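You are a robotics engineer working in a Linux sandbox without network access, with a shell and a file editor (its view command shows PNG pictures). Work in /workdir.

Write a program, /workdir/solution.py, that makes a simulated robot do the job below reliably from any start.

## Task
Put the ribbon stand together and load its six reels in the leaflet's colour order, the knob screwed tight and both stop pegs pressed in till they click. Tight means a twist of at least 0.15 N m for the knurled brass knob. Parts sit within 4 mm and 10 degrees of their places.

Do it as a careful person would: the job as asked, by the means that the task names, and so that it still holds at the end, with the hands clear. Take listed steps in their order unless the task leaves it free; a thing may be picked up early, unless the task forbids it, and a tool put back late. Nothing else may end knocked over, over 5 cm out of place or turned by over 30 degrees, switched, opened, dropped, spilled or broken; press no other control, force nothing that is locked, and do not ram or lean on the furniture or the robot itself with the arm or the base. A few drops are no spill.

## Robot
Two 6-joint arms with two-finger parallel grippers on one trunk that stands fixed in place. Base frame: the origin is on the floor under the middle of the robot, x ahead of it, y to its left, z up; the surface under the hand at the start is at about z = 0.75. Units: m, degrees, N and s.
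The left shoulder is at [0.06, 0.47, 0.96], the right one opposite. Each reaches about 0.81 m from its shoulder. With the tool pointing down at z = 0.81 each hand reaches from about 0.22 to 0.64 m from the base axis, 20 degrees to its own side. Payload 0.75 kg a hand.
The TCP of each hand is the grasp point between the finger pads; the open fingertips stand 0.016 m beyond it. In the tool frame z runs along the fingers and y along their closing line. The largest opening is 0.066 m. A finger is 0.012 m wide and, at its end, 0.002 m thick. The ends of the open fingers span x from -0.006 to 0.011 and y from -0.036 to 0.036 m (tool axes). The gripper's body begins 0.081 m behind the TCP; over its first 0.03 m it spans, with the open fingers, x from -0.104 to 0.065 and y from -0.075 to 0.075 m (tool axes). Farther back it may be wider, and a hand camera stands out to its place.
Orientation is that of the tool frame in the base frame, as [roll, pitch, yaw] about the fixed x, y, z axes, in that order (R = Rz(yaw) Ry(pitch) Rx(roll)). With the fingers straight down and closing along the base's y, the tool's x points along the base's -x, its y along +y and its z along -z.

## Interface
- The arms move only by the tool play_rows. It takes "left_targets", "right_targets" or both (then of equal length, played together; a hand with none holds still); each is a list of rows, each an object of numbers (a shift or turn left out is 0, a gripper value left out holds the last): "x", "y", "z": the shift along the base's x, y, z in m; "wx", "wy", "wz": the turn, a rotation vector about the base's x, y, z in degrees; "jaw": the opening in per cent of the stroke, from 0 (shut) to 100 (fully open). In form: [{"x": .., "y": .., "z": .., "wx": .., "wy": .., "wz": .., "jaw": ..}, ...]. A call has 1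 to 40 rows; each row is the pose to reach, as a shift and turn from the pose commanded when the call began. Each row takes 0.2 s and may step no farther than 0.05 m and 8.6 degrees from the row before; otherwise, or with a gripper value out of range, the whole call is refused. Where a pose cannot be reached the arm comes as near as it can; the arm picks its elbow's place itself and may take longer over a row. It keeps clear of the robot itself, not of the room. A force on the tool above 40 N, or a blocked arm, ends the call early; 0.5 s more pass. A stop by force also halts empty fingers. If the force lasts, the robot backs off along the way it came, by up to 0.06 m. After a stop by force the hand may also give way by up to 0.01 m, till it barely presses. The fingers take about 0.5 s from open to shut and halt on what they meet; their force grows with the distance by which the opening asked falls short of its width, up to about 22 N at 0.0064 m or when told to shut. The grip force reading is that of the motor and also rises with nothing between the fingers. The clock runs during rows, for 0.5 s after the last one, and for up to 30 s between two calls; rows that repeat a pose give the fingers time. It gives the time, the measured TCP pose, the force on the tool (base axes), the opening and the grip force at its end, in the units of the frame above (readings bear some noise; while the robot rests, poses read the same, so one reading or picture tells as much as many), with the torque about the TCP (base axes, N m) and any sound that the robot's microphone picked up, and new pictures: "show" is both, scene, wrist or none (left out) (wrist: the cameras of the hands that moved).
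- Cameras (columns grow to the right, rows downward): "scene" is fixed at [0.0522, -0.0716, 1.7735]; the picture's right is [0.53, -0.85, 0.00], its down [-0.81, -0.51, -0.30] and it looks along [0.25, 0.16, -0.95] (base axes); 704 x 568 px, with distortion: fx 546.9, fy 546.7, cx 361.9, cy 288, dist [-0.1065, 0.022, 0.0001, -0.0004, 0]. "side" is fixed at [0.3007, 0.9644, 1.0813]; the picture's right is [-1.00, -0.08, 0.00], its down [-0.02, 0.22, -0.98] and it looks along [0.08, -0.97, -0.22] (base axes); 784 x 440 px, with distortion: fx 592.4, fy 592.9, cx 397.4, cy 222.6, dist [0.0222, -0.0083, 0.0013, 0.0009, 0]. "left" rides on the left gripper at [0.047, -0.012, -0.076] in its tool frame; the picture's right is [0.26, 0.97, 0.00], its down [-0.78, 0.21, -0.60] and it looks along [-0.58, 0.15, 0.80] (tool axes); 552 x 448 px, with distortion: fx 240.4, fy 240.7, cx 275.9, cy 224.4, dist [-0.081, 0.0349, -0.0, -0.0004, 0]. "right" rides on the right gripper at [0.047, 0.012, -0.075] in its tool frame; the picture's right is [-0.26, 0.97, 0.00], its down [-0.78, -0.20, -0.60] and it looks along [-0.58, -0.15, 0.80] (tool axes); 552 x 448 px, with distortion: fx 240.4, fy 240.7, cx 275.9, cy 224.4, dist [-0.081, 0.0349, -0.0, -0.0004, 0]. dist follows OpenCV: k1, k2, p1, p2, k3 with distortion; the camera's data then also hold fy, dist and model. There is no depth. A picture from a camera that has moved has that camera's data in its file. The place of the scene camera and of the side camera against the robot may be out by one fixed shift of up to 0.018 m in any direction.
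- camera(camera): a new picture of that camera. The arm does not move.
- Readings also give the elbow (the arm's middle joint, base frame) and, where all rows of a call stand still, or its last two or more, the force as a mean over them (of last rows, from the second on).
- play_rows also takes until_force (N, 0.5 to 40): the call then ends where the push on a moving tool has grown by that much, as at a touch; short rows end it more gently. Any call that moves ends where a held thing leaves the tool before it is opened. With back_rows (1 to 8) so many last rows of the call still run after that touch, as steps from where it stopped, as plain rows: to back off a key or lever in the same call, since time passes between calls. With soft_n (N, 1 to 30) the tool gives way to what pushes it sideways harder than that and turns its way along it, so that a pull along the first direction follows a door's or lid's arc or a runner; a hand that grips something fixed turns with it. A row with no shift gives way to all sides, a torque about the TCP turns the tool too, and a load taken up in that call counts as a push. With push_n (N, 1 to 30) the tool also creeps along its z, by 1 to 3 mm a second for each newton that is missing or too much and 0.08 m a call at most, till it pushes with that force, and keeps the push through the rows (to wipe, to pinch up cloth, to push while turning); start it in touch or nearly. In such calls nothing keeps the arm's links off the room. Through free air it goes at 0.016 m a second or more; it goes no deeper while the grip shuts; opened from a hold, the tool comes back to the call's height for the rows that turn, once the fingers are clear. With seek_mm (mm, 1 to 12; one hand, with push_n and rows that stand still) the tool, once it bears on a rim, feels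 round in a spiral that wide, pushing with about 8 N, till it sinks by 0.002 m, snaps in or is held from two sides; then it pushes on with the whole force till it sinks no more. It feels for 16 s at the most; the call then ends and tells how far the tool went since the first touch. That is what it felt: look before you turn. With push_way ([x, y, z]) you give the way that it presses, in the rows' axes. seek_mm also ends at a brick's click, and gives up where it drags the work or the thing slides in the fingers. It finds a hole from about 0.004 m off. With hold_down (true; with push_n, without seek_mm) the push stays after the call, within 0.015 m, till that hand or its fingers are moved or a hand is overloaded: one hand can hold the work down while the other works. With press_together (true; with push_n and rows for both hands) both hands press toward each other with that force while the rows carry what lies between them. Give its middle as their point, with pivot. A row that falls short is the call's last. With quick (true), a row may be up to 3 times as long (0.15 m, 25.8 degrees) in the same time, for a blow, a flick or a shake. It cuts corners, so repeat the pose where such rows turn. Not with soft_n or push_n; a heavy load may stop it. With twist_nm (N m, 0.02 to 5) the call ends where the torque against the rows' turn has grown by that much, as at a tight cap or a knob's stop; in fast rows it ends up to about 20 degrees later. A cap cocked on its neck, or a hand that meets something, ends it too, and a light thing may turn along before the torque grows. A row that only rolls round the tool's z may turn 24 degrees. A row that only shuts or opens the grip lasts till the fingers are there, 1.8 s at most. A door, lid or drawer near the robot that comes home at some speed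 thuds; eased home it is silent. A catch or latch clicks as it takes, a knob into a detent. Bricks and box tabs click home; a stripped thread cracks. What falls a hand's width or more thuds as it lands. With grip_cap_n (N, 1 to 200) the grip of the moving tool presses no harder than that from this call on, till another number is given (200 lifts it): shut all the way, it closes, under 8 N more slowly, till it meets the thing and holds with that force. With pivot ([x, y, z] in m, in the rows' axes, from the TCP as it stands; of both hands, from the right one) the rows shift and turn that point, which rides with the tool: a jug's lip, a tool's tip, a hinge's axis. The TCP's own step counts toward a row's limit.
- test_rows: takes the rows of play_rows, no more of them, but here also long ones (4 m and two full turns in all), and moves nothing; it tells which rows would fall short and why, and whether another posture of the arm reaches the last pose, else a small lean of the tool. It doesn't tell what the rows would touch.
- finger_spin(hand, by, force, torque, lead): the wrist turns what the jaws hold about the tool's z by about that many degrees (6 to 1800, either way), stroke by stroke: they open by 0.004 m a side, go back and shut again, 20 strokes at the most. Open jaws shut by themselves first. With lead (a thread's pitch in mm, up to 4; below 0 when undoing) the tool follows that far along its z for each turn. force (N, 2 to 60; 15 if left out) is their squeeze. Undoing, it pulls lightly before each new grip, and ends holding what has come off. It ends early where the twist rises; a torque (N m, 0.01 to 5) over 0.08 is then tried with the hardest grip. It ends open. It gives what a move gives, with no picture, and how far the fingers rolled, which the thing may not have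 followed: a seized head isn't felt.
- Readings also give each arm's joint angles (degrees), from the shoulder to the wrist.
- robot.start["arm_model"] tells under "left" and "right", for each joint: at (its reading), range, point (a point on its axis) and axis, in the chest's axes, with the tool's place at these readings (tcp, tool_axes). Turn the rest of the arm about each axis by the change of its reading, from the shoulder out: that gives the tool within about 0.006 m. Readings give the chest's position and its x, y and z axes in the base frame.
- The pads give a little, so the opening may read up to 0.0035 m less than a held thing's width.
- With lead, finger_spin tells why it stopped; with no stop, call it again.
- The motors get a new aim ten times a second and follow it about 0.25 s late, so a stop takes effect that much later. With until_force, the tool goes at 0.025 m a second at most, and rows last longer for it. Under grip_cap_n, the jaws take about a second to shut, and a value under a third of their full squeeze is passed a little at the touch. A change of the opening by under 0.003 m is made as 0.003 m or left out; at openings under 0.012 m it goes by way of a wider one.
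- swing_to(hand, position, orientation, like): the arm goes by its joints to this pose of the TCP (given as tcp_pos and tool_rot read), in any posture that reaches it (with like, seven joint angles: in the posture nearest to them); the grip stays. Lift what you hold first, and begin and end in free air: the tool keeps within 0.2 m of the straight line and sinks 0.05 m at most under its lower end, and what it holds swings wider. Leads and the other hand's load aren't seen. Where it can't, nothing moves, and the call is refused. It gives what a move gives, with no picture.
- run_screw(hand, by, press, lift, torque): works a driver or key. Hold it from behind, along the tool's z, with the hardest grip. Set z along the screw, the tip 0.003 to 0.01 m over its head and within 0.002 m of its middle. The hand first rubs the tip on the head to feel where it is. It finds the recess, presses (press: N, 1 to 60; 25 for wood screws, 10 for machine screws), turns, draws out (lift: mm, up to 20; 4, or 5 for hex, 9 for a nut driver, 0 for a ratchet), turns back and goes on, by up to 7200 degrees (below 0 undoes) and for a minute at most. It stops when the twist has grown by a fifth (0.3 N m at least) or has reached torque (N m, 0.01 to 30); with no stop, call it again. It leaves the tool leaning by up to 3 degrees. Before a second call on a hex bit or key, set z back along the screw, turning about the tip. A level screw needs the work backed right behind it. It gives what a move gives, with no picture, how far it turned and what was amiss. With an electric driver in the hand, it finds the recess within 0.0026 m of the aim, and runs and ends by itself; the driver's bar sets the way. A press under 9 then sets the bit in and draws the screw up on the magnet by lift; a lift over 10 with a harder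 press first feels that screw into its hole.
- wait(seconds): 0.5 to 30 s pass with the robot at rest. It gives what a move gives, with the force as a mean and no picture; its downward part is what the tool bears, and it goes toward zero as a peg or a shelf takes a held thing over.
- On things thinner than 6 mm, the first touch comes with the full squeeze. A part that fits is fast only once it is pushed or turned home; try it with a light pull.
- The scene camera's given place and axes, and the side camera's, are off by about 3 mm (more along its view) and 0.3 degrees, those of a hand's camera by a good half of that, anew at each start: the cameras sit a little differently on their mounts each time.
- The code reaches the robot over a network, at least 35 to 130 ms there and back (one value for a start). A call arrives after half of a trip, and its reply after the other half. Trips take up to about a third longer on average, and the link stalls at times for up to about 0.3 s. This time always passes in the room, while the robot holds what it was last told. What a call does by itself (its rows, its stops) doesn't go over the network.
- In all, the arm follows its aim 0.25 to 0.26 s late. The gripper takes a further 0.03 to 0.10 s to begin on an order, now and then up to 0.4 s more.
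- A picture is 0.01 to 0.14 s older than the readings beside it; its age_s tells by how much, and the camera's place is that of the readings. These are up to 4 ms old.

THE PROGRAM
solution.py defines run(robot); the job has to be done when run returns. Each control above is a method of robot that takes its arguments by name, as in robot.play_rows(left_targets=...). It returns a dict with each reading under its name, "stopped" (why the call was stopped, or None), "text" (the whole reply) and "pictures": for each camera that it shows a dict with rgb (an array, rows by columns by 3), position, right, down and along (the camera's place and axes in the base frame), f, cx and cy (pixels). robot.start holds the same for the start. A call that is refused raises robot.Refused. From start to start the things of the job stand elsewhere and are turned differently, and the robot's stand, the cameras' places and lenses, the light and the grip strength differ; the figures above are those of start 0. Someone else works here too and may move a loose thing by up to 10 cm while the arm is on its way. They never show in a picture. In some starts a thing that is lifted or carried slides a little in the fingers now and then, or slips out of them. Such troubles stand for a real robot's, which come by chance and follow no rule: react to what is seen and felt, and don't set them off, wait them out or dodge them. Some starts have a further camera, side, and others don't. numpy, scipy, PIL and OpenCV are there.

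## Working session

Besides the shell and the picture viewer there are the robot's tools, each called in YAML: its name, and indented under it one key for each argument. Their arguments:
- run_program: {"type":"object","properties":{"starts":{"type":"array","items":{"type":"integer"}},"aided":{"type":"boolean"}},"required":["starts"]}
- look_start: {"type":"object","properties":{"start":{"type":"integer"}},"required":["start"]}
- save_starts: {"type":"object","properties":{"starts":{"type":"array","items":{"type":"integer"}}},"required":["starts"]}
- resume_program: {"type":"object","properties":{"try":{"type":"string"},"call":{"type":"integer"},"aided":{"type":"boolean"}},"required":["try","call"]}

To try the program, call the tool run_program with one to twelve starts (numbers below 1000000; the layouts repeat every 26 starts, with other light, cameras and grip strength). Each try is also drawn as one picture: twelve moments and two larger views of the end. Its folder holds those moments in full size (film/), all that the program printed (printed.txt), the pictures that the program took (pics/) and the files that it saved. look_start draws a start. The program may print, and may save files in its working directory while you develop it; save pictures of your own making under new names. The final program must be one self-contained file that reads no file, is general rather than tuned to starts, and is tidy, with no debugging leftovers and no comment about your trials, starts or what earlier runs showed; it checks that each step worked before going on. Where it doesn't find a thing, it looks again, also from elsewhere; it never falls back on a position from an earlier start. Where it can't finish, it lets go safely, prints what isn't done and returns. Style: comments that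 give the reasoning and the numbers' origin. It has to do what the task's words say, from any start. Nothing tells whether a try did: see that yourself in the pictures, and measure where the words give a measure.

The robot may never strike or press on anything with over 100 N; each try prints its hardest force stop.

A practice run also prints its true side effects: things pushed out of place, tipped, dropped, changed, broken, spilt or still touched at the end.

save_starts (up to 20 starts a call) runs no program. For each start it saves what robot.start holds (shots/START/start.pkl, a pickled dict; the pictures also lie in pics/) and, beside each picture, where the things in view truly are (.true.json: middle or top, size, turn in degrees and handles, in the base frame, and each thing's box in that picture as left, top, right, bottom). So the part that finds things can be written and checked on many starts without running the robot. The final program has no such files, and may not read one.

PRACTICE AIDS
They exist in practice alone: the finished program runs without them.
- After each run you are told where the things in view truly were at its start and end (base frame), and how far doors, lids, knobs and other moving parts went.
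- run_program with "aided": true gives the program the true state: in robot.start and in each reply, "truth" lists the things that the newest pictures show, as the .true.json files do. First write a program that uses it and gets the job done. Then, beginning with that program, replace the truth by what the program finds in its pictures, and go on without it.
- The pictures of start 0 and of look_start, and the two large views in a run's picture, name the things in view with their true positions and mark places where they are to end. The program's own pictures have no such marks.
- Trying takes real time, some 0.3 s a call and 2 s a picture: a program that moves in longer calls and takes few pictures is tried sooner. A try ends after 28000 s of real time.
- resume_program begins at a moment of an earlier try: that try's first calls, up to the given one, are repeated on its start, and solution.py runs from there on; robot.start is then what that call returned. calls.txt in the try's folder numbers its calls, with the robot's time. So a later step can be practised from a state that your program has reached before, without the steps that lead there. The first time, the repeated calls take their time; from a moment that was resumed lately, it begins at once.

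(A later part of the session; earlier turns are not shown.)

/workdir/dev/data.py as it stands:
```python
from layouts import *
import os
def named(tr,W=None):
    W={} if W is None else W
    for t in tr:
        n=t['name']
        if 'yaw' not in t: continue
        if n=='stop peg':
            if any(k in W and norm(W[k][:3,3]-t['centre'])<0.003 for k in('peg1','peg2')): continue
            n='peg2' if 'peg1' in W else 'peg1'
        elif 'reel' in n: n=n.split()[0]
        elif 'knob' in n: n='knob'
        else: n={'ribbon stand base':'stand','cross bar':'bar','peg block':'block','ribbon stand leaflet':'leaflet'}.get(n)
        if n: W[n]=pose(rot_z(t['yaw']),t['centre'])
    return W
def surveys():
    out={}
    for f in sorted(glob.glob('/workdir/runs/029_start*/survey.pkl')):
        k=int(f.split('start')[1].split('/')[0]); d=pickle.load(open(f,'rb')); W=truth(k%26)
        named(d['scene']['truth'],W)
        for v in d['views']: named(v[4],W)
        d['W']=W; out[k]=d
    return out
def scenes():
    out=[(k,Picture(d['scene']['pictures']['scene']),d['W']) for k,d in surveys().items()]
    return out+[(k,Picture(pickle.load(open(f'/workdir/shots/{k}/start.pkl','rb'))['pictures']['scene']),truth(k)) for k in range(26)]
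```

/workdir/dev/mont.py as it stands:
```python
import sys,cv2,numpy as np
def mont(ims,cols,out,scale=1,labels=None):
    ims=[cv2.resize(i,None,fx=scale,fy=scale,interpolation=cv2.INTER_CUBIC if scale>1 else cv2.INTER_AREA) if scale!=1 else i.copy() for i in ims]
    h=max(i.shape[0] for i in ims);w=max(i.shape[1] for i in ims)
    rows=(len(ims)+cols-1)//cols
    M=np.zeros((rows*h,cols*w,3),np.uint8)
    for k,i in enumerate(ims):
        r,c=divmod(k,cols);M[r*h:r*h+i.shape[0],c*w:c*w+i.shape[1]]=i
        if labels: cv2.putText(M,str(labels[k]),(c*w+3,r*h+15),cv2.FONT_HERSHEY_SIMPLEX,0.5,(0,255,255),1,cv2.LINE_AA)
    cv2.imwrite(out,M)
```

```bash
cd /workdir; cat src/e_arm.py
```

```text
# ---------------------------------------------------------------------------
# Keeping clear: the arm as balls among the things' shapes.
# ---------------------------------------------------------------------------
class Trouble(Exception):
    """A step did not work; the caller may look again and retry."""


class Refusal(Trouble):
    """The robot would not take a call; nothing has moved."""


class Obstacles:
    """Things to keep clear of, and a map of how far each cell of the table lies from unknown clutter."""

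    def __init__(self, things, clutter):
        self.bodies, self.clutter = [(thing.shape, thing.pose) for thing in things], clutter

    def clearance(self, centres, radii):
        """The room round each ball, counted up to 5 cm."""
        points, radii = centres.reshape(-1, 3), np.broadcast_to(radii, centres.shape[:-1]).ravel()
        room = np.full(len(points), 0.05)
        for shape, T in self.bodies:
            near = np.flatnonzero(np.linalg.norm(points - T[:3, 3], axis=1) < shape.size + 0.05 + radii)
            room[near] = np.minimum(room[near], shape.distance(apply(inv(T), points[near])) - radii[near])
        return room.reshape(centres.shape[:-1])

    def crowding(self, centres, radii):
        """How deep each ball is in the clutter, if that is 5 cm high."""
        above = np.maximum(centres[..., 2] - TABLE - 0.05, 0)
        return np.maximum(radii + 0.005 - np.hypot(self.clutter[cell_of(centres)], above), 0)


# The robot refuses to come nearer to its own platform than this box.
PLATFORM = Kind(Shape().box((-0.2, -0.6, 0.0), (0.187, 0.6, 0.842), "steel", edges=False))

FINGER_BALLS = np.array([(0.004, 0.002, 0.012, 0.004), (0.004, 0.003, 0.003, 0.007), (0.003, 0.006, -0.011, 0.011),
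                         (0.009, 0.012, -0.028, 0.011), (-0.006, 0.012, -0.028, 0.011),
                         (0.016, 0.014, -0.052, 0.017), (-0.008, 0.014, -0.052, 0.017), (0.0, 0.014, -0.072, 0.02)])


def gripper_balls(hand, width):
    """Fingers, rail, body, wrist, the small camera (+x) and the big bracket (-x), in tool axes."""
    fingers = [np.column_stack([on_finger(FINGER_BALLS[:, :3], sign, width), FINGER_BALLS[:, 3]]) for sign in (-1, 1)]
    lens = -0.012 * SIDE[hand]
    body = [(0.0, y, -0.098, 0.021) for y in (-0.057, -0.028, 0.0, 0.028, 0.057)] + [
        (-0.005, -0.02, -0.125, 0.033), (-0.005, 0.02, -0.125, 0.033), (-0.005, 0, -0.16, 0.036), (0, 0, -0.2, 0.045),
        (0.052, lens, -0.082, 0.015), (0.033, lens, -0.088, 0.009), (-0.045, 0, -0.135, 0.018),
        (-0.087, -0.009, -0.116, 0.02), (-0.087, 0.009, -0.116, 0.02), (-0.07, 0, -0.135, 0.024)]
    return np.vstack(fingers + [body])


def moved_balls(T, balls):
    """The centres of balls carried by one pose or many."""
    return balls[:, :3] @ np.swapaxes(T[..., :3, :3], -1, -2) + T[..., None, :3, 3]


# ---------------------------------------------------------------------------
# One arm. Its joints read true but for a fixed offset each, which the pictures reveal;
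# all poses here are true ones.
# ---------------------------------------------------------------------------
STROKE = 0.066
GRIP = vec(0.004, 0.0, 0.012)     # the middle of the pads' ends, in tool axes
FOREARM_BALLS = np.array([(0.15, 0.047), (0.3, 0.04), (0.5, 0.025), (0.7, 0.03), (1.0, 0.045)])  # share, radius
PARKED = vec(-20, -15, 100, 0, 85, 0)     # swung out to its own side, out of the scene camera's view of the parts


class Arm:
    def __init__(self, cell, hand, start):
        self.cell, self.hand = cell, hand
        self.offset = np.zeros(6)
        self.table = None       # the table's colour in this hand's camera
        self.way_out = None     # the shift that takes the hand back into free air from where it works
        self.read(start)
        # `aim` is the posture last commanded; `bias` is how far the dead bands' edges lie off their usual place.
        self.bias = np.zeros((2, 6))
        self.aim = self.q + self.band(self.q).mean(0)
        self.given_mount = inv(forward(hand, self.q)[0]) @ Picture(start["pictures"][hand]).place
        self.mount = self.given_mount

    def read(self, reply):
        self.width = reply[self.hand + "_grip_width"]
        self.torque = np.array(reply[self.hand + "_wrist_torque"], float)
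        self.q = np.delete(np.array(reply[self.hand + "_joint angles"], float), 2)
        turn = Rotation.from_euler("xyz", reply[self.hand + "_tool_rot"], degrees=True).as_matrix()
        # The angles read to 0.1 degree (1 mm at the hand), the pose to 0.1 mm: take the angles from it.
        q = inverse(self.hand, pose(turn, reply[self.hand + "_tcp_pos"]))
        if np.abs(q - self.q).max() < 3.0:
            self.q = q

    def tool(self, q=None):
        return forward(self.hand, (self.q if q is None else q) + self.offset)[0]

    @property
    def pose(self):
        return self.tool()

    def margins(self, T):
        """The readings at which the tool is at T, and how far each lies inside its range.

        Under 15 degrees of wrist bend the robot might flip the wrist; a nearly straight elbow
        (at 11 degrees) can't be steered outward.
        """
        q = wrap(inverse(self.hand, T) - self.offset)
        low = np.maximum(JOINT_LOW, (-180, -180, 18 - self.offset[2], -180, 11, -180))
        return q, np.minimum(q - low, JOINT_HIGH - q)

    def posture(self, T, margin=2.0):
        q, margins = self.margins(T)
        return q if margins.min() > margin else None

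    def balls(self, q, width, load=np.zeros((0, 4))):
        """Centres and radii: the fingers first, then the gripper, its load and the forearm."""
        T, elbow, wrist = forward(self.hand, q + self.offset)
        hand = np.vstack([gripper_balls(self.hand, width), load])
        forearm = wrist[..., None, :] + FOREARM_BALLS[:, :1] * (elbow - wrist)[..., None, :]
        return np.concatenate([moved_balls(T, hand), forearm], -2), np.concatenate([hand[:, 3], FOREARM_BALLS[:, 1]])

    def strain(self, runs, width, obstacles):
        """How awkward each run of tool poses is, from 0 up; infinite where it can't be done.

        A joint within 25 degrees of its end costs up to 2, and so does a gap of under 15 mm.
        """
        q, margins = self.margins(runs)
        # The last 10 degrees of the elbow give only 5 mm of reach; they are kept for corrections.
        margins = margins.min(-2) - (0, 0, 10, 0, 3, 0)
        cost = 2 * (np.maximum(1 - margins / 25, 0) ** 2).sum(-1) + 0.3 * ((q[..., 3::2] / (120, 180)) ** 2).sum(-1).max(-1)
        cost[(margins.min(-1) < 4) | (np.ptp(q, axis=-2).max(-1) > 90)] = np.inf
        able = np.isfinite(cost)
        centres, radii = self.balls(q[able], width)
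        over_table = (centres[..., 2] - radii - TABLE)[..., 2 * len(FINGER_BALLS):]
        room = np.minimum(obstacles.clearance(centres, radii).min((1, 2)), over_table.min((1, 2)))
        cost[able] += np.where(room > 0.001, 2 * np.maximum(1 - room / 0.015, 0) ** 2, np.inf)
        cost[able] += 300 * obstacles.crowding(centres, radii).max((1, 2))
        return cost

    def band(self, q):
        """Command minus reading (degrees) at which each joint starts to turn down and up.

        The joints are springs with dry friction. At the shoulder, sag and friction grow
        with how far out the elbow and the wrist are; the figures are from small test moves.
        """
        _, elbow, wrist = forward(self.hand, q)
        out_elbow, out_wrist = (norm((p - shoulder(self.hand))[:2]) for p in (elbow, wrist))
        return self.bias + np.array([(-0.14, -0.4 - 4.7 * out_wrist, -0.78, -0.18, -0.28, -0.2),
                                     (0.14, 0.15 - 2.4 * out_elbow, 0.18, 0.22, 0.20, 0.22)])

    def aims(self, postures):
        """The commands that lead the joints through these postures, each dead band taken up."""
        q, slack, commands = self.q.copy(), self.aim - self.q, []
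        for goal in postures:
            low, high = self.band(goal)
            moves = np.abs(goal - q) > 0.1
            slack = np.clip(np.where(moves, np.where(goal > q, high, low), slack), low, high)
            q = np.where(moves, goal, q)
            commands.append(q + slack)
        return commands

    def play(self, commands, jaw=None, **options):
        """One call of rows through the commanded postures."""
        start = forward(self.hand, self.aim)[0]
        rows = []
        for command in commands:
            T = forward(self.hand, command)[0]
            values = np.concatenate([T[:3, 3] - start[:3, 3], rotvec(T[:3, :3] @ start[:3, :3].T)])
            rows.append(dict(zip(("x", "y", "z", "wx", "wy", "wz"), map(float, values))))
            if jaw is not None:
                rows[-1]["jaw"] = float(np.clip(100 * jaw / STROKE, 0, 100))
        reply = self.cell.call("play_rows", **{self.hand + "_targets": rows}, **options)
        self.aim = commands[-1]
        if reply["stopped"]:
            self.relax()
        return reply

    def swing(self, command):
        """Command a posture outright. Rows leave each joint some 0.2 degrees off its aim, this 0.05."""
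        T = forward(self.hand, command)[0]
        angles = Rotation.from_matrix(T[:3, :3]).as_euler("xyz", degrees=True)
        try:
            reply = self.cell.call("swing_to", hand=self.hand, position=T[:3, 3].tolist(),
                                   orientation=angles.tolist(), like=np.insert(command, 2, 0.0).tolist())
        except Refusal:
            return self.play([command] * 2)
        self.aim = command
        if reply["stopped"]:
            self.aim = self.q + self.band(self.q).mean(0)
            raise Trouble(f"the {self.hand} arm was stopped: {reply['stopped']}")
        return reply

    def relax(self):
        """Command the present posture, so that the arm bears on nothing."""
        self.swing(self.q + self.band(self.q).mean(0))

    def follow(self, postures, jaw=None, rest=1, **options):
        """Go through the postures, a row each, and stand for `rest` more rows."""
        commands = []
        for command in self.aims(postures):
            last = commands[-1] if commands else self.aim
            distance, angle = gap(forward(self.hand, last)[0], forward(self.hand, command)[0])
            parts = int(max(distance / 0.045, angle / 8.0)) + 1
            commands += [last + (command - last) * (k + 1) / parts for k in range(parts)]
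        commands += [commands[-1]] * rest
        # A row's turn is counted from the call's start, so no call may turn the tool half a turn.
        for first in range(0, len(commands), 21):
            reply = self.play(commands[first:first + 21], jaw, **options)
            if reply["stopped"]:
                raise Trouble(f"the {self.hand} arm was stopped: {reply['stopped']}")
        return reply

    def line(self, A, B, step, margin=1.0):
        """Postures along the straight way from pose A to pose B, or None if it leaves the arm's range."""
        distance, angle = gap(A, B)
        count = int(max(distance / step, angle / 4.0)) + 1
        postures = [self.posture(between(A, B, (k + 1) / count), margin) for k in range(count)]
        if any(q is None for q in postures) or any(np.abs(a - b).max() > 60 for a, b in zip(postures, postures[1:])):
            return None
        return postures

    def glide(self, T, step=0.008, **options):
        """Go straight to T, `step` m a row."""
        postures = self.line(self.tool(), T, step)
        if postures is None or np.abs(postures[0] - self.q).max() > 60:
            raise Trouble(f"the {self.hand} arm can't go straight to its goal")
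        return self.follow(postures, **options)

    def stroke(self, T, tip, way, length):
        """A joint step that takes tool point `tip` `length` along `way` and turns every joint by a sure amount.

        A joint that hardly turns may rest anywhere in its dead band, so the tool may tilt
        by a degree about the tip to give each joint something to do.
        """
        q = self.posture(T, 0.0)
        now, probes = self.tool(q), [self.tool(q + 0.01 * d) for d in np.eye(6)]
        J = np.array([np.concatenate([apply(P, tip) - apply(now, tip), rotvec(P[:3, :3] @ now[:3, :3].T)])
                      for P in probes]).T / 0.01
        turns = np.random.default_rng(0).normal(0, 1, (400, 3))
        turns /= np.linalg.norm(turns, axis=1)[:, None]
        steps = np.linalg.solve(J, np.column_stack([np.tile(way * length, (400, 1)), turns]).T).T
        return steps[np.argmax((np.abs(steps[:, :5]) / (0.15, 0.25, 0.3, 0.45, 0.35)).min(1))]

    def settle(self, T, tip=GRIP, way=-UP, within=0.0005, along=0.0015, tries=5):
        """Bring tool point `tip` to its place at pose T, to `within` across `way` and `along` along it.

        The arm backs off 5 mm and comes in along `way`. Friction then holds every joint back
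        by the same amount each time (to 0.25 mm at the hand), so each miss corrects the next run.
        """
        if self.posture(T, 1.0) is None:
            raise Trouble(f"the {self.hand} arm can't reach its goal")
        step = self.stroke(T, tip, way, 0.004)
        if gap(self.tool(), T)[0] > 0.008 or gap(self.tool(), T)[1] > 4.0:
            self.glide(shifted(T, -0.005 * way), rest=0)
        for attempt in range(tries):
            q = self.posture(T, 0.0)
            low, high = self.band(q)
            self.swing(q - 1.3 * step + np.where(step > 0, low, high))
            self.swing(q + np.where(step > 0, high, low))
            self.bias[(step > 0).astype(int), np.arange(6)] += (0.9 if attempt == 0 else 0.6) * (q - self.q)
            self.bias = np.clip(self.bias, -1.5, 1.5)
            miss = apply(T, tip) - apply(self.tool(), tip)
            if norm(np.cross(miss, way)) < within and abs(miss @ way) < along:
                return True
        return False

    def set_jaw(self, width, rows=3, **options):
        return self.play([self.aim] * rows, jaw=width, **options)

    def roll(self, angle, step, **options):
        """Turn the last joint alone by `angle`, `step` degrees a row; a stop ends it."""
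        count = math.ceil(abs(angle) / step)
        commands = [self.aim + vec(0, 0, 0, 0, 0, angle * (k + 1) / count) for k in range(count)]
        for first in range(0, count, int(170 / step)):
            reply = self.play(commands[first:first + int(170 / step)], **options)
            if reply["stopped"]:
                break
        return reply

    def withdraw(self):
        way, self.way_out = self.way_out, None
        for share in (1.0, 0.6, 0.3) if way is not None else ():
            if self.line(self.tool(), shifted(self.tool(), share * way), 0.008):
                return self.glide(shifted(self.tool(), share * way))

    def route(self, goal, obstacles, width, load):
        """Postures that lead to the goal posture with 15 mm of room, or as much as the two ends have."""
        def room(postures):
            centres, radii = self.balls(np.array(postures), width, load)
            return np.minimum(obstacles.clearance(centres, radii), centres[..., 2] - radii - TABLE - 0.015).min(-1)

        def clear(corners):
            postures = []
            for a, b in zip(corners, corners[1:]):
                count = int(max(np.abs(b - a)[:3].sum() / 2.0, np.abs(b - a)[3:].sum() / 6.0)) + 1
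                postures += [a + (b - a) * (k + 1) / count for k in range(count)]
            ramp = 0.001 * np.arange(len(postures))
            return np.all(room(postures) > np.minimum(np.minimum(ends[0] + ramp, ends[1] + ramp[::-1]), 0.015))

        def raised(q, lift):
            # Drawing the shoulder back lifts the hand; the wrist makes up for it.
            return np.clip(q + (0, -lift, 0, 0, lift * math.cos(math.radians(q[3])), 0),
                           np.maximum(JOINT_LOW + 5, (-180, -180, 25, -180, 15, -180)), JOINT_HIGH - 5)

        def options():
            straight = self.line(self.tool(), self.tool(goal), 0.02) if len(load) else None
            if straight and np.abs(straight[0] - self.q).max() < 30:
                yield straight[:-1]
            for a, b in ((0, 0), (8, 0), (0, 8), (8, 8), (16, 0), (0, 16), (16, 8), (8, 16), (16, 16), (25, 25)):
                yield [raised(self.q, a)] * (a > 0) + [raised(goal, b)] * (b > 0)
            generator = np.random.default_rng(0)
            for _ in range(400):
                yield [raised(q + generator.normal(0, 1, 6) * (10, 0, 12, 12, 12, 15), generator.uniform(5, 35))
                       for q in (self.q, goal)]

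        ends = room([self.q, goal]) - 0.002
        for vias in options():
            if clear([self.q] + vias + [goal]):
                return [self.q] + vias + [goal]
        raise Trouble(f"the {self.hand} arm finds no free way")

    def travel(self, goal, obstacles, load, jaw=None):
        """Go to a posture round the obstacles, easing in at the end."""
        corners = self.route(goal, obstacles, max(self.width, jaw or 0.0), load)
        postures = []
        for a, b in zip(corners, corners[1:]):
            length = max(np.abs(b - a) / (5.0, 5.0, 7.0, 7.0, 8.0, 12.0))
            count = int(max(length, gap(self.tool(a), self.tool(b))[1] / 7.0)) + 1
            shares = (np.arange(count) + 1) / count
            if b is goal:
                shares = np.concatenate([shares[:-1], 1 - vec(0.4, 0.1, 0) / count])
            postures += [a + (b - a) * share for share in shares]
        self.bias *= 0.5
        self.follow(postures, jaw)
        if np.abs(self.q - goal).max() > 8.0:
            raise Trouble(f"the {self.hand} arm did not get where it was sent")

    def look(self):
        """A picture of the hand's camera, with its true place and the fingers masked."""
        picture = Picture(self.cell.call("camera", camera=self.hand)["pictures"][self.hand])
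        picture.q, picture.opening = self.q, self.width
        return self.place(picture)

    def place(self, picture):
        picture.place, picture.table = self.tool(picture.q) @ self.mount, self.table
        picture.hidden = finger_mask(picture, self.mount, picture.opening)
        return picture

    def find_mount(self, pictures):
        """Where the camera truly sits, from the open fingers' outline; it may be 8 mm out along its view."""
        outline, spread = finger_outline(self.width), vec(0.05, 0.05, 0.05, 0.003, 0.003, 0.005)
        # The lightest of all views has the fingers on a light ground; cutting off the dark tones
        # wipes out the edges between their own faces.
        lightest = np.max([picture.rgb for picture in pictures], axis=0)
        flat = pictures[0].showing(np.maximum(lightest, 0.5 * np.percentile(lightest, 75)))
        rough = max((fit_shape(flat, outline, inv(shifted(self.given_mount, (0, y, z))), spread, (10, 7, 4, 3),
                               prior=inv(self.given_mount))
                     for y in (-0.003, 0.0, 0.003) for z in (-0.005, 0.0, 0.005)), key=lambda fit: fit.share)
        fits = [fit_shape(picture.showing(picture.rgb), outline, rough.X, spread, (2, 2), prior=inv(self.given_mount))
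                for picture in pictures]
        places = [inv(fit.X)[:3, 3] for fit in fits if fit.share > 0.7]
        if places:
            self.mount = pose(self.given_mount[:3, :3], np.median(places, axis=0))
        return bool(places)
```

```bash
cd /workdir; cat src/f_cell.py src/g_plan.py
```

```text
# ---------------------------------------------------------------------------
# The work cell: the link to the robot, and what is known of the things in it.
# ---------------------------------------------------------------------------
# Hand poses (for the left; x, y, z, turn, tilt, way of tilt) that show the table from all
# sides and turn every joint a good deal, so that their offsets can be told apart.
VIEWS = ((0.30, 0.30, 0.96, -25, 0, 0), (0.27, 0.08, 0.95, 0, 25, -30), (0.47, 0.18, 0.97, -165, 0, 0),
         (0.45, 0.28, 0.96, -100, 30, -90), (0.42, 0.20, 0.96, 90, 55, -90))


class Moved(Trouble):
    """A part was seen, but not where it was expected."""


class Cell:
    def __init__(self, robot):
        self.robot = robot
        self.arms = [Arm(self, hand, robot.start) for hand in SIDE]
        self.stand, self.bar = Thing("stand", STAND, "walnut"), Thing("cross bar", BAR, "beech")
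        self.knob, self.block = Thing("knob", KNOB, "brass"), Thing("spare block", BLOCK, "beech")
        self.reels = {colour: Thing(f"{colour} reel", REEL, colour) for colour in RIBBONS}
        self.pegs = [Thing("stop peg", PEG, "walnut") for _ in range(2)]
        # Large and telling things come first; each that is found is ruled out for the next.
        self.parts = [self.stand, *self.reels.values(), self.bar, self.block, self.knob, *self.pegs]
        self.leaflet, self.platform = Thing("leaflet", LEAFLET), Thing("platform", PLATFORM, place=np.eye(4))
        self.order = None
        self.scene_error = np.eye(4)
        # How far each cell lies from anything but bare table, and from unknown things.
        self.bare = np.zeros(CELLS.shape[:2])
        self.clutter = np.ones(CELLS.shape[:2])

    def call(self, control, **arguments):
        try:
            reply = getattr(self.robot, control)(**arguments)
        except self.robot.Refused as refusal:
            raise Refusal(f"{control} was refused: {refusal}") from None
        if "left_tcp_pos" in reply:
            for arm in self.arms:
                arm.read(reply)
        return reply

    def known(self, *but):
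        """The things whose place is known, but for those named."""
        return [thing for thing in (self.platform, self.leaflet, *self.parts)
                if thing.known and not any(thing is other for other in but)]

    def held(self, arm):
        return next((part for part in self.parts if part.carrier is arm), None)

    def obstacles(self, *but):
        """All known things but those named and those that a hand carries."""
        return Obstacles([thing for thing in self.known(*but) if not any(thing.rides(arm) for arm in self.arms)],
                         self.clutter)

    def travel(self, arm, q, jaw=None):
        load = [np.column_stack([moved_balls(inv(arm.pose) @ part.pose, part.shape.balls), part.shape.balls[:, 3]])
                for part in self.parts if part.rides(arm)]
        arm.travel(q, self.obstacles(), np.vstack(load + [np.zeros((0, 4))]), jaw)

    def park(self, arm):
        if np.abs(arm.q - PARKED).max() > 5.0:
            self.travel(arm, PARKED)

    def move(self, arm, T, jaw=None):
        """Send a hand to a pose in free air. Only one arm works at a time, so they never meet."""
        for other in self.arms:
            if other is not arm:
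                self.park(other)
        q = arm.posture(T)
        if q is None:
            raise Trouble(f"the {arm.hand} arm can't reach its goal")
        self.travel(arm, q, jaw)

    # -- Looking from afar --------------------------------------------------
    def scene_picture(self):
        for arm in self.arms:
            self.park(arm)
        picture = Picture(self.call("camera", camera="scene")["pictures"]["scene"])
        picture.place = picture.place @ self.scene_error
        picture.table = table_colour([picture])
        return picture

    def tour(self, arm, lift=0.0):
        """Pictures from the five views, each raised till the hand has 4 cm of room."""
        side = SIDE[arm.hand]
        for x, y, z, turn, tilt, way in VIEWS:
            T = pose(rot(np.cross(heading(side * way), UP) * tilt) @ tool_turn(side * turn), (x, side * y, z + lift))
            for _ in range(6):
                if self.obstacles(self.platform).clearance(*arm.balls(arm.margins(T)[0], STROKE)).min() < 0.04:
                    T = shifted(T, 0.01 * UP)
            if arm.posture(T) is not None:
                self.move(arm, T, None if self.held(arm) else STROKE)
                yield arm.look()

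    def find(self, picture, part):
        """Look for a part all over the table, in the way that it lay before and then in all others."""
        fit = (search(picture, part, self.known(part), [part.rest])
               or search(picture, part, self.known(part), [rest for rest in part.kind.rests if rest is not part.rest]))
        if fit:
            before = part.local
            part.rest, part.missing = fit.rest, False
            part.put(part.levelled(fit.pose))
            # Reels may hide the stand's label by now, and nobody turns the stand right round.
            if part is self.stand and self.bar.rides(part) and before[:3, 0] @ part.pose[:3, 0] < 0:
                part.put(turned(part.pose, rot_z(180)))
        return bool(fit)

    def survey(self, picture=None):
        """Bring the places of all loose parts up to date, and map the free table."""
        picture = picture or self.scene_picture()
        if self.order is None:
            self.order, self.leaflet.local = read_leaflet(picture) or (None, None)
        loose = [part for part in self.parts if part.carrier is None]
        for part in loose:
            if part.known:
                fit = fit_thing(picture, part, [part.pose], ON_TABLE, 0.0, self.known(part))
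                part.missing = (fit.share < 0.6 or gap(fit.pose, part.pose)[0] > 0.008
                                or colour_match(picture, part, fit.pose) < 0.15)
        for part in loose:
            if not part.known:
                self.find(picture, part)
        self.map_table(picture)

    def map_table(self, picture):
        colours, shown = top_view(picture, 0.0)
        tone = tones(cv2.GaussianBlur(colours, (0, 0), 1.0), picture.table)
        parts = [part for part in self.known(self.platform, self.leaflet) if not any(map(part.rides, self.arms))]
        # The parts stand on bare table; 8 mm round them belong to their blurred edges.
        under_parts = ndimage.binary_dilation(covered(picture, parts), iterations=4)
        lit = shown & (tone[..., 2] > -1.0)
        bare = (lit & (greyness(tone) > 0.3)) | under_parts
        self.bare = GRID * ndimage.distance_transform_edt(ndimage.binary_closing(bare, iterations=2))
        clutter = ndimage.binary_opening(lit & ~bare, iterations=3)
        self.clutter = GRID * ndimage.distance_transform_edt(~clutter)

    def require(self, *parts):
        """Make sure that the parts and the leaflet are found; the hands look where the scene camera can't."""
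        def wanting():
            return [thing for thing in (self.leaflet, *parts) if not thing.known]

        for arm in self.arms:
            for picture in self.tour(arm) if wanting() and arm.table is not None else ():
                if self.order is None:
                    self.order, self.leaflet.local = read_leaflet(picture) or (None, None)
                for part in parts:
                    if not part.known:
                        self.find(picture, part)
                if not wanting():
                    break
        if wanting():
            raise Trouble(f"the {wanting()[0].name} is not to be seen")

    # -- The joints' offsets ------------------------------------------------
    def calibrate(self):
        """Find each joint's offset, each hand camera's seat and the scene camera's error.

        All three cameras look at the same parts; the errors are those that make them agree.
        """
        scene = self.scene_picture()
        self.survey(scene)
        views = []
        for arm in self.arms:
            pictures = list(self.tour(arm))
            if not arm.find_mount(pictures):
                raise Trouble(f"the {arm.hand} camera does not make out its fingers")
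            arm.table = table_colour(pictures)
            views += [(arm, picture) for picture in pictures]
        given = scene.place @ inv(self.scene_error)
        for rough in (True, False):
            marks = self.landmarks(scene, None, False)
            for arm, picture in views:
                marks += self.landmarks(arm.place(picture), arm, rough)
            misses = self.adjust(marks, given)
            scene.place = given @ self.scene_error
            for part in self.parts:
                part.missing = True
            self.survey(scene)
        for arm in self.arms:
            agreeing = {id(mark.picture) for mark, miss in zip(marks, misses) if mark.arm is arm and miss < 2.5}
            if len(agreeing) < 3:
                raise Trouble(f"the {arm.hand} camera does not agree with the others")

    def landmarks(self, picture, arm, rough):
        """Where the picture shows the reels' middles and two points each of the bar and the stand."""
        marks = []
        for part in (self.stand, self.bar, *self.reels.values()):
            if not part.known:
                continue
            if rough:
                fit = search(picture, part, self.known(part), [part.rest], ROUGH, within=0.09)
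            else:
                fit = fit_thing(picture, part, [part.pose], ON_TABLE * (2, 2, 1, 1, 1, 3), 0.01, self.known(part))
            if fit and fit.share > 0.7 and fit.amount > (25 if part.kind is REEL else 60):
                way = np.sign(fit.pose[:3, 0] @ part.pose[:3, 0])
                for x in (0.0,) if part.kind is REEL else (-0.07, 0.07):
                    marks.append(Landmark((part.name, x), apply(part.pose, (x, 0, 0))[:2], part.rest.pose[2, 3],
                                          arm, picture, apply(fit.X, (way * x, 0, 0))))
        return marks

    def adjust(self, marks, given):
        """Solve for the errors and the landmarks' places together; gives each sighting's miss in its own scatter."""
        keys = list(dict.fromkeys(mark.key for mark in marks))
        places = np.array([next(mark.place for mark in marks if mark.key == key) for key in keys])
        # Joints read up to 6 degrees out; the scene camera sits 0.3 degrees and up to 2 cm off.
        scatter = np.concatenate([np.full(12, 3.0), np.radians(np.full(3, 0.3)), np.full(3, 0.012)])

        def misses(values):
            rows = []
            for mark in marks:
                if mark.arm is None:
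                    camera = twist(given, values[12:18])
                else:
                    offset = values[:12].reshape(2, 6)[self.arms.index(mark.arm)]
                    camera = forward(mark.arm.hand, mark.picture.q + offset)[0] @ mark.arm.mount
                point = np.append(values[18:].reshape(-1, 2)[keys.index(mark.key)], TABLE + mark.height)
                miss = frame(mark.seen, (1, 0, 0)).T @ ((point - camera[:3, 3]) @ camera[:3, :3] - mark.seen)
                # Across its ray a sighting is good to 2 mm; along it, it rests on the apparent size.
                rows.append(miss / (0.002, 0.002, 0.002 + 6 * norm(mark.seen) ** 2 / mark.picture.f))
            return np.array(rows)

        def residuals(values, weights):
            return np.concatenate([(misses(values) * weights[:, None]).ravel(), values[:18] / scatter])

        values = np.concatenate([arm.offset for arm in self.arms] + [np.zeros(6), places.ravel()])
        weights = np.ones(len(marks))
        # Wrong sightings lose their weight step by step.
        for leeway in (8.0, 4.0, 2.5, 2.5):
            values = least_squares(residuals, values, args=(weights,), x_scale="jac", max_nfev=8).x
            sizes = np.linalg.norm(misses(values), axis=1)
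            weights = 1 / (1 + (sizes / leeway) ** 2)
        for arm, offset in zip(self.arms, values[:12].reshape(2, 6)):
            arm.offset = offset
        self.scene_error = twist(np.eye(4), values[12:18])
        return sizes

    # -- Looking closely ----------------------------------------------------
    def watch(self, picture, part, reach, pivot=(0, 0, 0)):
        """Take a loose part's place from a close picture; `reach` is how far out it may be and still count."""
        before = part.pose
        # From afar a peg's pin can be mistaken for its shadow.
        turns = (0, 180) if part.kind is PEG and reach > 0.01 else (0,)
        fit = fit_thing(picture, part, [turned(before, rot_z(turn)) for turn in turns], ON_TABLE, reach, self.known(part))
        if fit.share > part.kind.share and (part.kind is STAND or colour_match(picture, part, fit.pose) > 0.1):
            part.put(part.levelled(fit.pose, pivot))
            distance, angle = gap(part.pose, before)
            if distance < reach + 0.004 and angle < 25.0:
                return
        else:
            part.missing = True
        raise Moved(f"the {part.name} is not where it was")

    def check_hold(self, arm, picture=None):
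        """Measure how the part lies in the fingers; it may have slid, or be gone."""
        part = self.held(arm)
        if not part.kind.widths[0] < arm.width < part.kind.widths[1]:
            self.lose(part)
        picture = picture or arm.look()
        # A peg is so small that the margin round the fingers would hide most of it.
        view = picture.showing(picture.rgb) if part.kind is PEG else picture
        for slack in (1, 3):
            guesses = [part.pose] + [turned(part.pose, rot(arm.pose[:3, 1] * turn)) for turn in (-15, 15) * (slack > 1)]
            fit = fit_thing(view, part, guesses, slack * IN_HAND, 0.003 * (slack - 1), self.known(part), arm.pose[:3, :3])
            if fit.share > part.kind.share:
                return part.put(fit.pose, arm)
        raise Trouble(f"the {part.name} can't be made out in the fingers")

    def lose(self, part):
        part.put(part.pose)
        part.missing = True
        raise Trouble(f"the {part.name} is no longer in the fingers")


Landmark = namedtuple("Landmark", "key place height arm picture seen")


# ---------------------------------------------------------------------------
# Planning: which hand takes a part how, where it is handed over, and where the stand must stand.
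# ---------------------------------------------------------------------------
STANDOFF = 0.07         # a hand looks at a part from this far back along its fingers
LIFT = 0.05             # and lifts it this far, over the other parts
PEEK = 0.022            # a held part hides the stud, so the hand looks past it from either side
RELAY_COST = 2.5        # putting a part down and taking it again, on the scale of Arm.strain

# A way holds a part's poses (stand axes) as it goes on, once for each turn that the part is free to make.
Way = namedtuple("Way", "kind poses costs")
Grasp = namedtuple("Grasp", "cost arm site hold")


def stud_way(kind, turns, height):
    """Down over the stud, for a part of that height."""
    top = STUD_TOP + height / 2
    run = pose(None, [(0, 0, top + 0.03), (0, PEEK, top + 0.012), (0, -PEEK, top + 0.012), (0, 0, SEAT + 0.024)])
    return Way(kind, pose(rot_z(vec(*turns)))[:, None] @ run, np.zeros(len(turns)))


def end_way(kind, turn, points):
    """At an end of the bar, turned as `turn` says or up to 30 degrees off that about the part's axis."""
    spins = vec(0, 15, -15, 30, -30)
    return Way(kind, pose((turn @ rot_z(spins))[:, None], points), np.abs(spins) / 15)


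def reel_way(end, place):
    return end_way(REEL, frame((end, 0, 0), -UP), [(end * x, 0, BAR_AXIS) for x in (0.16, place + 0.015)])


def peg_way(end):
    seated = BAR_AXIS + ROD_RADIUS + PEG_HEAD / 2
    return end_way(PEG, frame(UP, (end, 0, 0)), [(end * (PEG_HOLE + 0.02), 0, seated + 0.03), (end * PEG_HOLE, 0, seated)])


BAR_WAY = stud_way(BAR, (0, 180), HUB_HEIGHT)
KNOB_WAY = stud_way(KNOB, range(0, 360, 45), KNOB_HEIGHT)
END_WAYS = [way for end in (-1, 1) for way in (reel_way(end, REEL_PLACES[0]), peg_way(end))]


class Planner:
    def __init__(self, cell):
        self.cell = cell

    def way_costs(self, arm, way, part, stands, obstacles):
        """The cost of each turn of a way, for a part that lies so in the hand, at one stand pose or many."""
        return arm.strain(stands[..., None, None, :, :] @ way.poses @ inv(part), way.kind.opening, obstacles) + way.costs

    def best_turn(self, arm, way, part):
        """The cost and the end pose of the best turn of a way, with the stand where it is."""
        costs = self.way_costs(arm, way, part, self.cell.stand.pose, self.cell.obstacles(*self.assembly()))
        return costs.min(), way.poses[costs.argmin(), -1]

    def assembly(self):
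        stand = self.cell.stand
        return [part for part in self.cell.parts if part is stand or part.rides(stand)]

    def grasp_costs(self, arm, thing, sites, part, obstacles):
        """The cost of taking a part up from each site, or of putting it down there."""
        tools = sites @ inv(part)
        run = [tools @ pose(None, (0, 0, -back)) for back in (0.0, STANDOFF / 2, STANDOFF)] + [shifted(tools, LIFT * UP)]
        return arm.strain(np.stack(run, -3), thing.kind.opening, obstacles)

    def grasps(self, thing):
        """For each arm and hold, the best way to take a part from where it lies."""
        sites = np.array([turned(thing.pose, rot_z(spin)) for spin in thing.rest.spins])
        obstacles, found = self.cell.obstacles(thing), []
        for arm, hold in product(self.cell.arms, thing.rest.holds):
            costs = self.grasp_costs(arm, thing, sites, hold.part, obstacles) + hold.cost
            if np.isfinite(costs.min()):
                found.append(Grasp(costs.min(), arm, sites[costs.argmin()], hold))
        return sorted(found, key=lambda grasp: grasp.cost)

    def best_few(self, grasps, count=4):
        return [grasp for arm in self.cell.arms for grasp in [g for g in grasps if g.arm is arm][:count]]

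    def onward(self, rest, way):
        """The holds from a rest that lead onto the stand, as grasps with no site."""
        grasps = [Grasp(self.best_turn(arm, way, hold.part)[0] + hold.cost, arm, None, hold)
                  for arm, hold in product(self.cell.arms, rest.holds) if hold.final]
        return sorted((grasp for grasp in grasps if np.isfinite(grasp.cost)), key=lambda grasp: grasp.cost)

    def site_costs(self, thing, sites, things):
        """What it costs to lay a part at each site: it needs bare table, and room among the things."""
        balls = thing.shape.balls
        centres = moved_balls(sites, balls)
        bare = (self.cell.bare[cell_of(centres)] - balls[:, 3]).min(-1)
        room = Obstacles(things, None).clearance(centres, balls[:, 3]).min(-1)
        # A peg may roll, so the edge of the table is kept at a distance.
        return np.where((bare > 0.012) & (room > 0.012), 2 * np.maximum(1 - bare / 0.05, 0) + (1 - room / 0.05), np.inf)

    def lay_down(self, thing, grasps, onward=None, avoid=()):
        """The best of the grasps and a site to lay the part at, from which one of `onward` takes it up again."""
        rest = thing.rest
        x, y = np.mgrid[0.24:0.66:0.025, -0.45:0.6:0.025].reshape(2, -1, 1)
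        sites = rest.at(x, y, vec(*ALL_ROUND))
        costs = self.site_costs(thing, sites, self.cell.known(thing) + list(avoid))
        free = np.isfinite(costs).any(1)
        sites, costs = sites[free], costs[free] + np.linalg.norm(sites[free][..., :3, 3] - thing.pose[:3, 3], axis=-1)
        obstacles = Obstacles([other for other in self.cell.known(thing) if not other.rides(thing)] + list(avoid),
                              self.cell.clutter)
        if onward is not None:
            taking = np.min([np.full(costs.shape, np.inf)] + [
                self.grasp_costs(grasp.arm, thing, sites, grasp.hold.part, obstacles) + grasp.cost
                for grasp in self.best_few(onward, 3)], axis=0)
            costs = costs + np.min([np.roll(taking, -spin // 15, 1) for spin in rest.spins], axis=0)
        sites, costs = sites[np.isfinite(costs)], costs[np.isfinite(costs)]
        best = (np.inf, None, None)
        for grasp in self.best_few(grasps) if len(sites) else ():
            total = costs + grasp.cost + self.grasp_costs(grasp.arm, thing, sites, grasp.hold.part, obstacles)
            best = min(best, (total.min(), grasp, sites[total.argmin()]), key=lambda entry: entry[0])
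        return best

    def fetch(self, thing, way):
        """The grasp to begin with, and the site to lay the part at if that grasp doesn't lead onto the stand."""
        grasps, onward = self.grasps(thing), self.onward(thing.rest, way)
        best = min([(grasp.cost + next_.cost - grasp.hold.cost, grasp, None) for grasp, next_ in product(grasps, onward)
                    if grasp.arm is next_.arm and grasp.hold is next_.hold] + [(np.inf, None, None)],
                   key=lambda entry: entry[0])
        if best[0] > RELAY_COST + 1.0:
            cost, grasp, site = self.lay_down(thing, grasps, onward)
            best = min(best, (cost + RELAY_COST, grasp, site), key=lambda entry: entry[0])
        return best

    def work_costs(self, stands, ways):
        """How awkward the ways are, each with its best arm, for each of these poses of the stand."""
        obstacles = Obstacles([self.cell.leaflet, self.cell.platform], self.cell.clutter)
        costs = np.zeros(len(stands))
        for way in ways:
            able = np.isfinite(costs)
            part = way.kind.rests[0].holds[0].part
            costs[able] += np.min([self.way_costs(arm, way, part, stands[able], obstacles).min(-1)
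                                   for arm in self.cell.arms], axis=0)
        return costs

    def stand_site(self, ways):
        """The cost, the grasp and the site for moving the stand to where the ways are easy."""
        cell, stand = self.cell, self.cell.stand
        x, y, turn = np.mgrid[0.28:0.6:0.015, -0.3:0.4:0.015, -90:91:15].reshape(3, -1)
        sites = stand.rest.at(x, y, stand.yaw() + turn)
        loose = [part for part in cell.known(stand) if part.kind.opening and part.carrier is None]
        fixed = [thing for thing in cell.known(*loose, *self.assembly()) if thing.carrier is None]
        costs = self.site_costs(stand, sites, fixed) + np.abs(turn) / 90
        costs += 4 * np.linalg.norm(sites[:, :3, 3] - stand.pose[:3, 3], axis=1)
        sites, costs = sites[np.isfinite(costs)], costs[np.isfinite(costs)]
        for part in loose:
            # A part in the way must be laid aside; one close by is harder to take.
            gaps = self.gaps(sites, part)
            costs += np.where(gaps < 0.012, RELAY_COST, 1.5 * np.maximum(1 - gaps / 0.05, 0))
        costs += self.work_costs(sites, ways)
        shortlist = np.argsort(costs)[:min(400, np.isfinite(costs).sum())]
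        sites, costs = sites[shortlist], costs[shortlist]
        best = (np.inf, None, None)
        for grasp in self.best_few(self.grasps(stand), 8) if len(sites) else ():
            total = costs + grasp.cost + self.grasp_costs(grasp.arm, stand, sites, grasp.hold.part,
                                                          Obstacles(fixed, cell.clutter))
            best = min(best, (total.min(), grasp, sites[total.argmin()]), key=lambda entry: entry[0])
        return best

    def gaps(self, stands, part):
        """How far a part lies from the stand at each of these poses."""
        balls = part.shape.balls
        centres = moved_balls(inv(stands) @ part.pose, balls)
        return (self.cell.stand.shape.distance(centres) - balls[:, 3]).min(-1)
```

```bash
cd /workdir; cat dev/dry.py dev/lib.py dev/build.sh; ls exp dev runs
```

```text
from data import *
np.set_printoptions(precision=2)
class Fake:
    class Refused(Exception): pass
def setup(k,seed=0):
    d=pickle.load(open(f'/workdir/shots/{k}/start.pkl','rb')); r=Fake(); r.start=d; c=Cell(r); W=truth(k)
    S={kk%26:v for kk,v in SUR.items()}
    if k in S: W=S[k]['W']
    P=Picture((S[k]['scene'] if k in S else d)['pictures']['scene']); P.table=table_colour([P])
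    for n,t in dict(stand=c.stand,bar=c.bar,knob=c.knob,block=c.block,peg1=c.pegs[0],peg2=c.pegs[1],**c.reels).items():
        if n in W: t.put(t.rest.at(*W[n][:2,3],bearing(W[n][:3,0])+(180 if 'peg' in n else 0)))
    if 'leaflet' in W: c.leaflet.local=W['leaflet']@pose(rot_x(59.5),(0,-.097,-.1267))
    else: c.leaflet.local=(read_leaflet(P) or (0,pose(rot_z(-90)@rot_x(59.5),(.72,.05,.756))))[1]
    if k in S: c.map_table(P)
    else:
        x,y=CELLS[...,0],CELLS[...,1]; front=min(t.pose[0,3] for t in c.parts if t.known)-.04; right=min(t.pose[1,3] for t in c.parts if t.known)-.04
        left=max(t.pose[1,3] for t in c.parts if t.known)+.08
        c.bare=GRID*ndimage.distance_transform_edt((x>front)&(y>right)&(y<left)); c.clutter=GRID*ndimage.distance_transform_edt((y>right)&(y<left))
    g=np.random.default_rng(k+100*seed)
    for a in c.arms: a.offset=g.normal(0,1,6)*(1,.5,.6,2.5,1.6,2.5); a.q=PARKED.copy()
    return c
SUR=surveys()
def desc(g): 
    T=g.site@inv(g.hold.part); return f"{g.arm.hand[0]}t{angle_between(T[:3,2],-UP):.0f}"
def dry(k,seed=0):
    t0=time.time(); c=setup(k,seed); p=Planner(c); out=[]; ways=[BAR_WAY,KNOB_WAY]+END_WAYS; S0=c.stand.pose
    def view(): return draw({**{n:t.pose for n,t in c.reels.items() if t.known},**{n:t.pose for n,t in dict(stand=c.stand,bar=c.bar,knob=c.knob,block=c.block,peg1=c.pegs[0],peg2=c.pegs[1]).items() if t.known},'leaflet':pose(rot_z(bearing(c.leaflet.pose[:3,0])),apply(c.leaflet.pose,(0,.19,0)))},[S0])
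    now=p.work_costs(c.stand.pose[None],ways)[0]; out.append(f'now {now:.1f}')
    if now>4:
        cost,g,site=p.stand_site(ways)
        if g is None: out.append('NO STAND SITE'); print(k,*out); return view()
        out.append(f'S {cost:.1f} {desc(g)}/{g.cost:.1f} w{p.work_costs(site[None],ways)[0]:.1f}')
        for t in c.parts:
            if t.known and t.kind.opening and t is not c.stand and p.gaps(site,t)<0.012:
                cc,g,s=p.lay_down(t,p.grasps(t),avoid=[Thing('x',STAND,place=site)]); out.append(f'aside {t.name[:4]} {cc:.1f}')
                if g: t.put(s)
        c.stand.put(site)
    im=view()
    steps=[(c.bar,BAR_WAY),(c.knob,KNOB_WAY)]+[(c.reels[n],reel_way(e,x)) for x,pr in zip(REEL_PLACES,(('green','yellow'),('blue','pink'),('purple','red'))) for e,n in zip((-1,1),pr)]+[(c.pegs[0],peg_way(-1)),(c.pegs[1],peg_way(1))]
    for t,way in steps:
        if not t.known: continue
        s=t.name[:2] if t.kind is not PEG else 'peg'
        for n in range(3):
            cost,g,site=p.fetch(t,way)
            if g is None: s+=f':FAIL({len(p.grasps(t))},{len(p.onward(t.rest,way))})'; break
            s+=f':{desc(g)}={cost:.1f}'
            if site is None: break
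            t.put(site); cv2.drawMarker(im,(int(290-site[1,3]*500),int(330-(site[0,3]-0.15)*500)),COL.get(t.colour,(0,0,0)),cv2.MARKER_TILTED_CROSS,8,2)
        T=way.poses[0,-1]
        if t is c.bar: T=pose(None,(0,0,BAR_AXIS))
        t.put(c.stand.pose@T,c.stand); out.append(s)
    print(k,*out,f'{time.time()-t0:.0f}s',flush=True); return im
if __name__=='__main__':
    ks=list(eval(sys.argv[1])); ims=[dry(k,int(sys.argv[3]) if len(sys.argv)>3 else 0) for k in ks]; mont(ims,5,f'/workdir/v/{sys.argv[2]}.png',0.75,ks)
import sys,pickle,glob,json,time
sys.path.insert(0,'/workdir/dev')
from mont import mont
for f in sorted(glob.glob('/workdir/src/[a-y]_*.py')): exec(compile(open(f).read(),f,'exec'))
np.set_printoptions(precision=4,suppress=True,linewidth=200)
def overlay(pic,items,zoom=2,box=None):
    im=cv2.resize(pic.rgb.astype(np.uint8)[:,:,::-1],None,fx=zoom,fy=zoom,interpolation=cv2.INTER_CUBIC)
    allp=[]
    for k,(sh,X) in enumerate(items):
        _,px,n,st,w=visible_edges(pic,sh,X,[i for j,i in enumerate(items) if j!=k])
        allp.append(px)
        for p,s in zip(px,st):
            q=np.rint((p+0.5)*zoom-0.5).astype(int)
            cv2.circle(im,tuple(map(int,q)),1 if zoom>2.5 else 0,(0,255,0) if s.any() else (255,255,0),-1)
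    if box=='auto':
        p=np.vstack(allp); 
        if len(p)==0: return im
        lo=np.maximum(p.min(0)-10,0);hi=p.max(0)+10; box=[*lo,*hi]
    if box is not None:
        b=(np.array(box)*zoom).astype(int); im=im[b[1]:b[3],b[0]:b[2]]
    return im
def handlog(run):
    out=[];last=None
    for tag,r in pickle.load(open(f'/workdir/runs/{run}/log.pkl','rb')):
        if 'left_tcp_pos' in r: last=r
        for c,p in (r.get('pictures') or {}).items():
            out.append((tag,c,p,last,r.get('truth')))
    return out
def readT(r,h): return pose(Rotation.from_euler('xyz',r[h+'_tool_rot'],degrees=True).as_matrix(),r[h+'_tcp_pos'])
def darkmask(P):
    m=(P.soft.max(2)<55)&(P.soft.max(2)-P.soft.min(2)<9)
    m=cv2.morphologyEx(m.astype(np.uint8),cv2.MORPH_OPEN,np.ones((7,7)))
    n,lab=cv2.connectedComponents(m); keep=np.unique(lab[-60:]); m=np.isin(lab,keep[keep>0]).astype(np.uint8)
    P.hidden=cv2.dilate(m,np.ones((9,9)))>0
def score(P,S,X,screens=()):
    pts,px,n,st,w=visible_edges(P,S,X,screens)
    if len(pts)<3: return 0,1e-9
    r,l=edge_profiles(P,px,n,st,np.array([-.5,0,.5])); c=np.maximum(r[:,1],0)/(l[:,1]+20)
    return (w*c/(c+0.1)).sum(),w.sum()
def calib(make,D,views,names,spread,rounds=2,stepmm=0.25,span=6):
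    for it in range(rounds):
        for k in names:
            vals=D[k]+np.arange(-span,span+1)*stepmm*1e-3/(it+1); sc=[]
            for v in vals:
                S=make({**D,k:v}); a=np.array([score(P,S,fit_shape(P,S,X,spread,(2,)).X) for P,X in views]); sc.append(a[:,0].sum()/a[:,1].sum())
            D[k]=float(vals[np.argmax(ndimage.gaussian_filter1d(np.array(sc),0.8,mode='nearest'))])
            S=make(D); views[:]=[(P,fit_shape(P,S,X,spread,(3,2)).X) for P,X in views]
        print({k:round(v*1000,2) for k,v in D.items()})
    return D
#!/bin/bash
cd /workdir
if [ -n "$1" ]; then cat src/[a-y]_*.py "$@" > solution.py; else cat src/[a-z]_*.py > solution.py; fi
python3 -m py_compile solution.py && wc -l solution.py
dev:
a_e3.py
a_e3b.py
a_e4.py
a_tmp.py
build.sh
c_fing.py
c_parts.py
c_stand.py
crops.py
data.py
dry.py
layouts.py
lib.py
mont.py
shots.py
t_c.py
t_cal.py
t_f.py
t_f2.py
t_kin.py
t_leaf.py
t_leaf2.py
t_m.py
t_m2.py
t_p.py
t_scene.py
t_stand.py
t_tone.py

exp:
common.py
e1.py
e10.py
e11.py
e12.py
e13.py
e14.py
e15.py
e16.py
e17.py
e18.py
e19.py
e2.py
e20.py
e3.py
e4.py
e5.py
e6.py
e7.py
e8.py
e9.py
lab.py

runs:
003_start1
004_start0
005_start0
006_start14
007_start2
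008_start14
009_start14
010_start14
011_start14
012_start14
013_start0
013_start10
013_start23
014_start0
014_start10
014_start14
015_start14
016_start24
017_start24
018_start24
019_start24
020_start24
021_start24
022_start24
023_start24
024_start24
025_start24
026_start24
027_start24
028_start24
029_start27
029_start29
029_start30
029_start32
029_start33
029_start37
029_start38
029_start40
029_start44
029_start45
029_start46
029_start51
```

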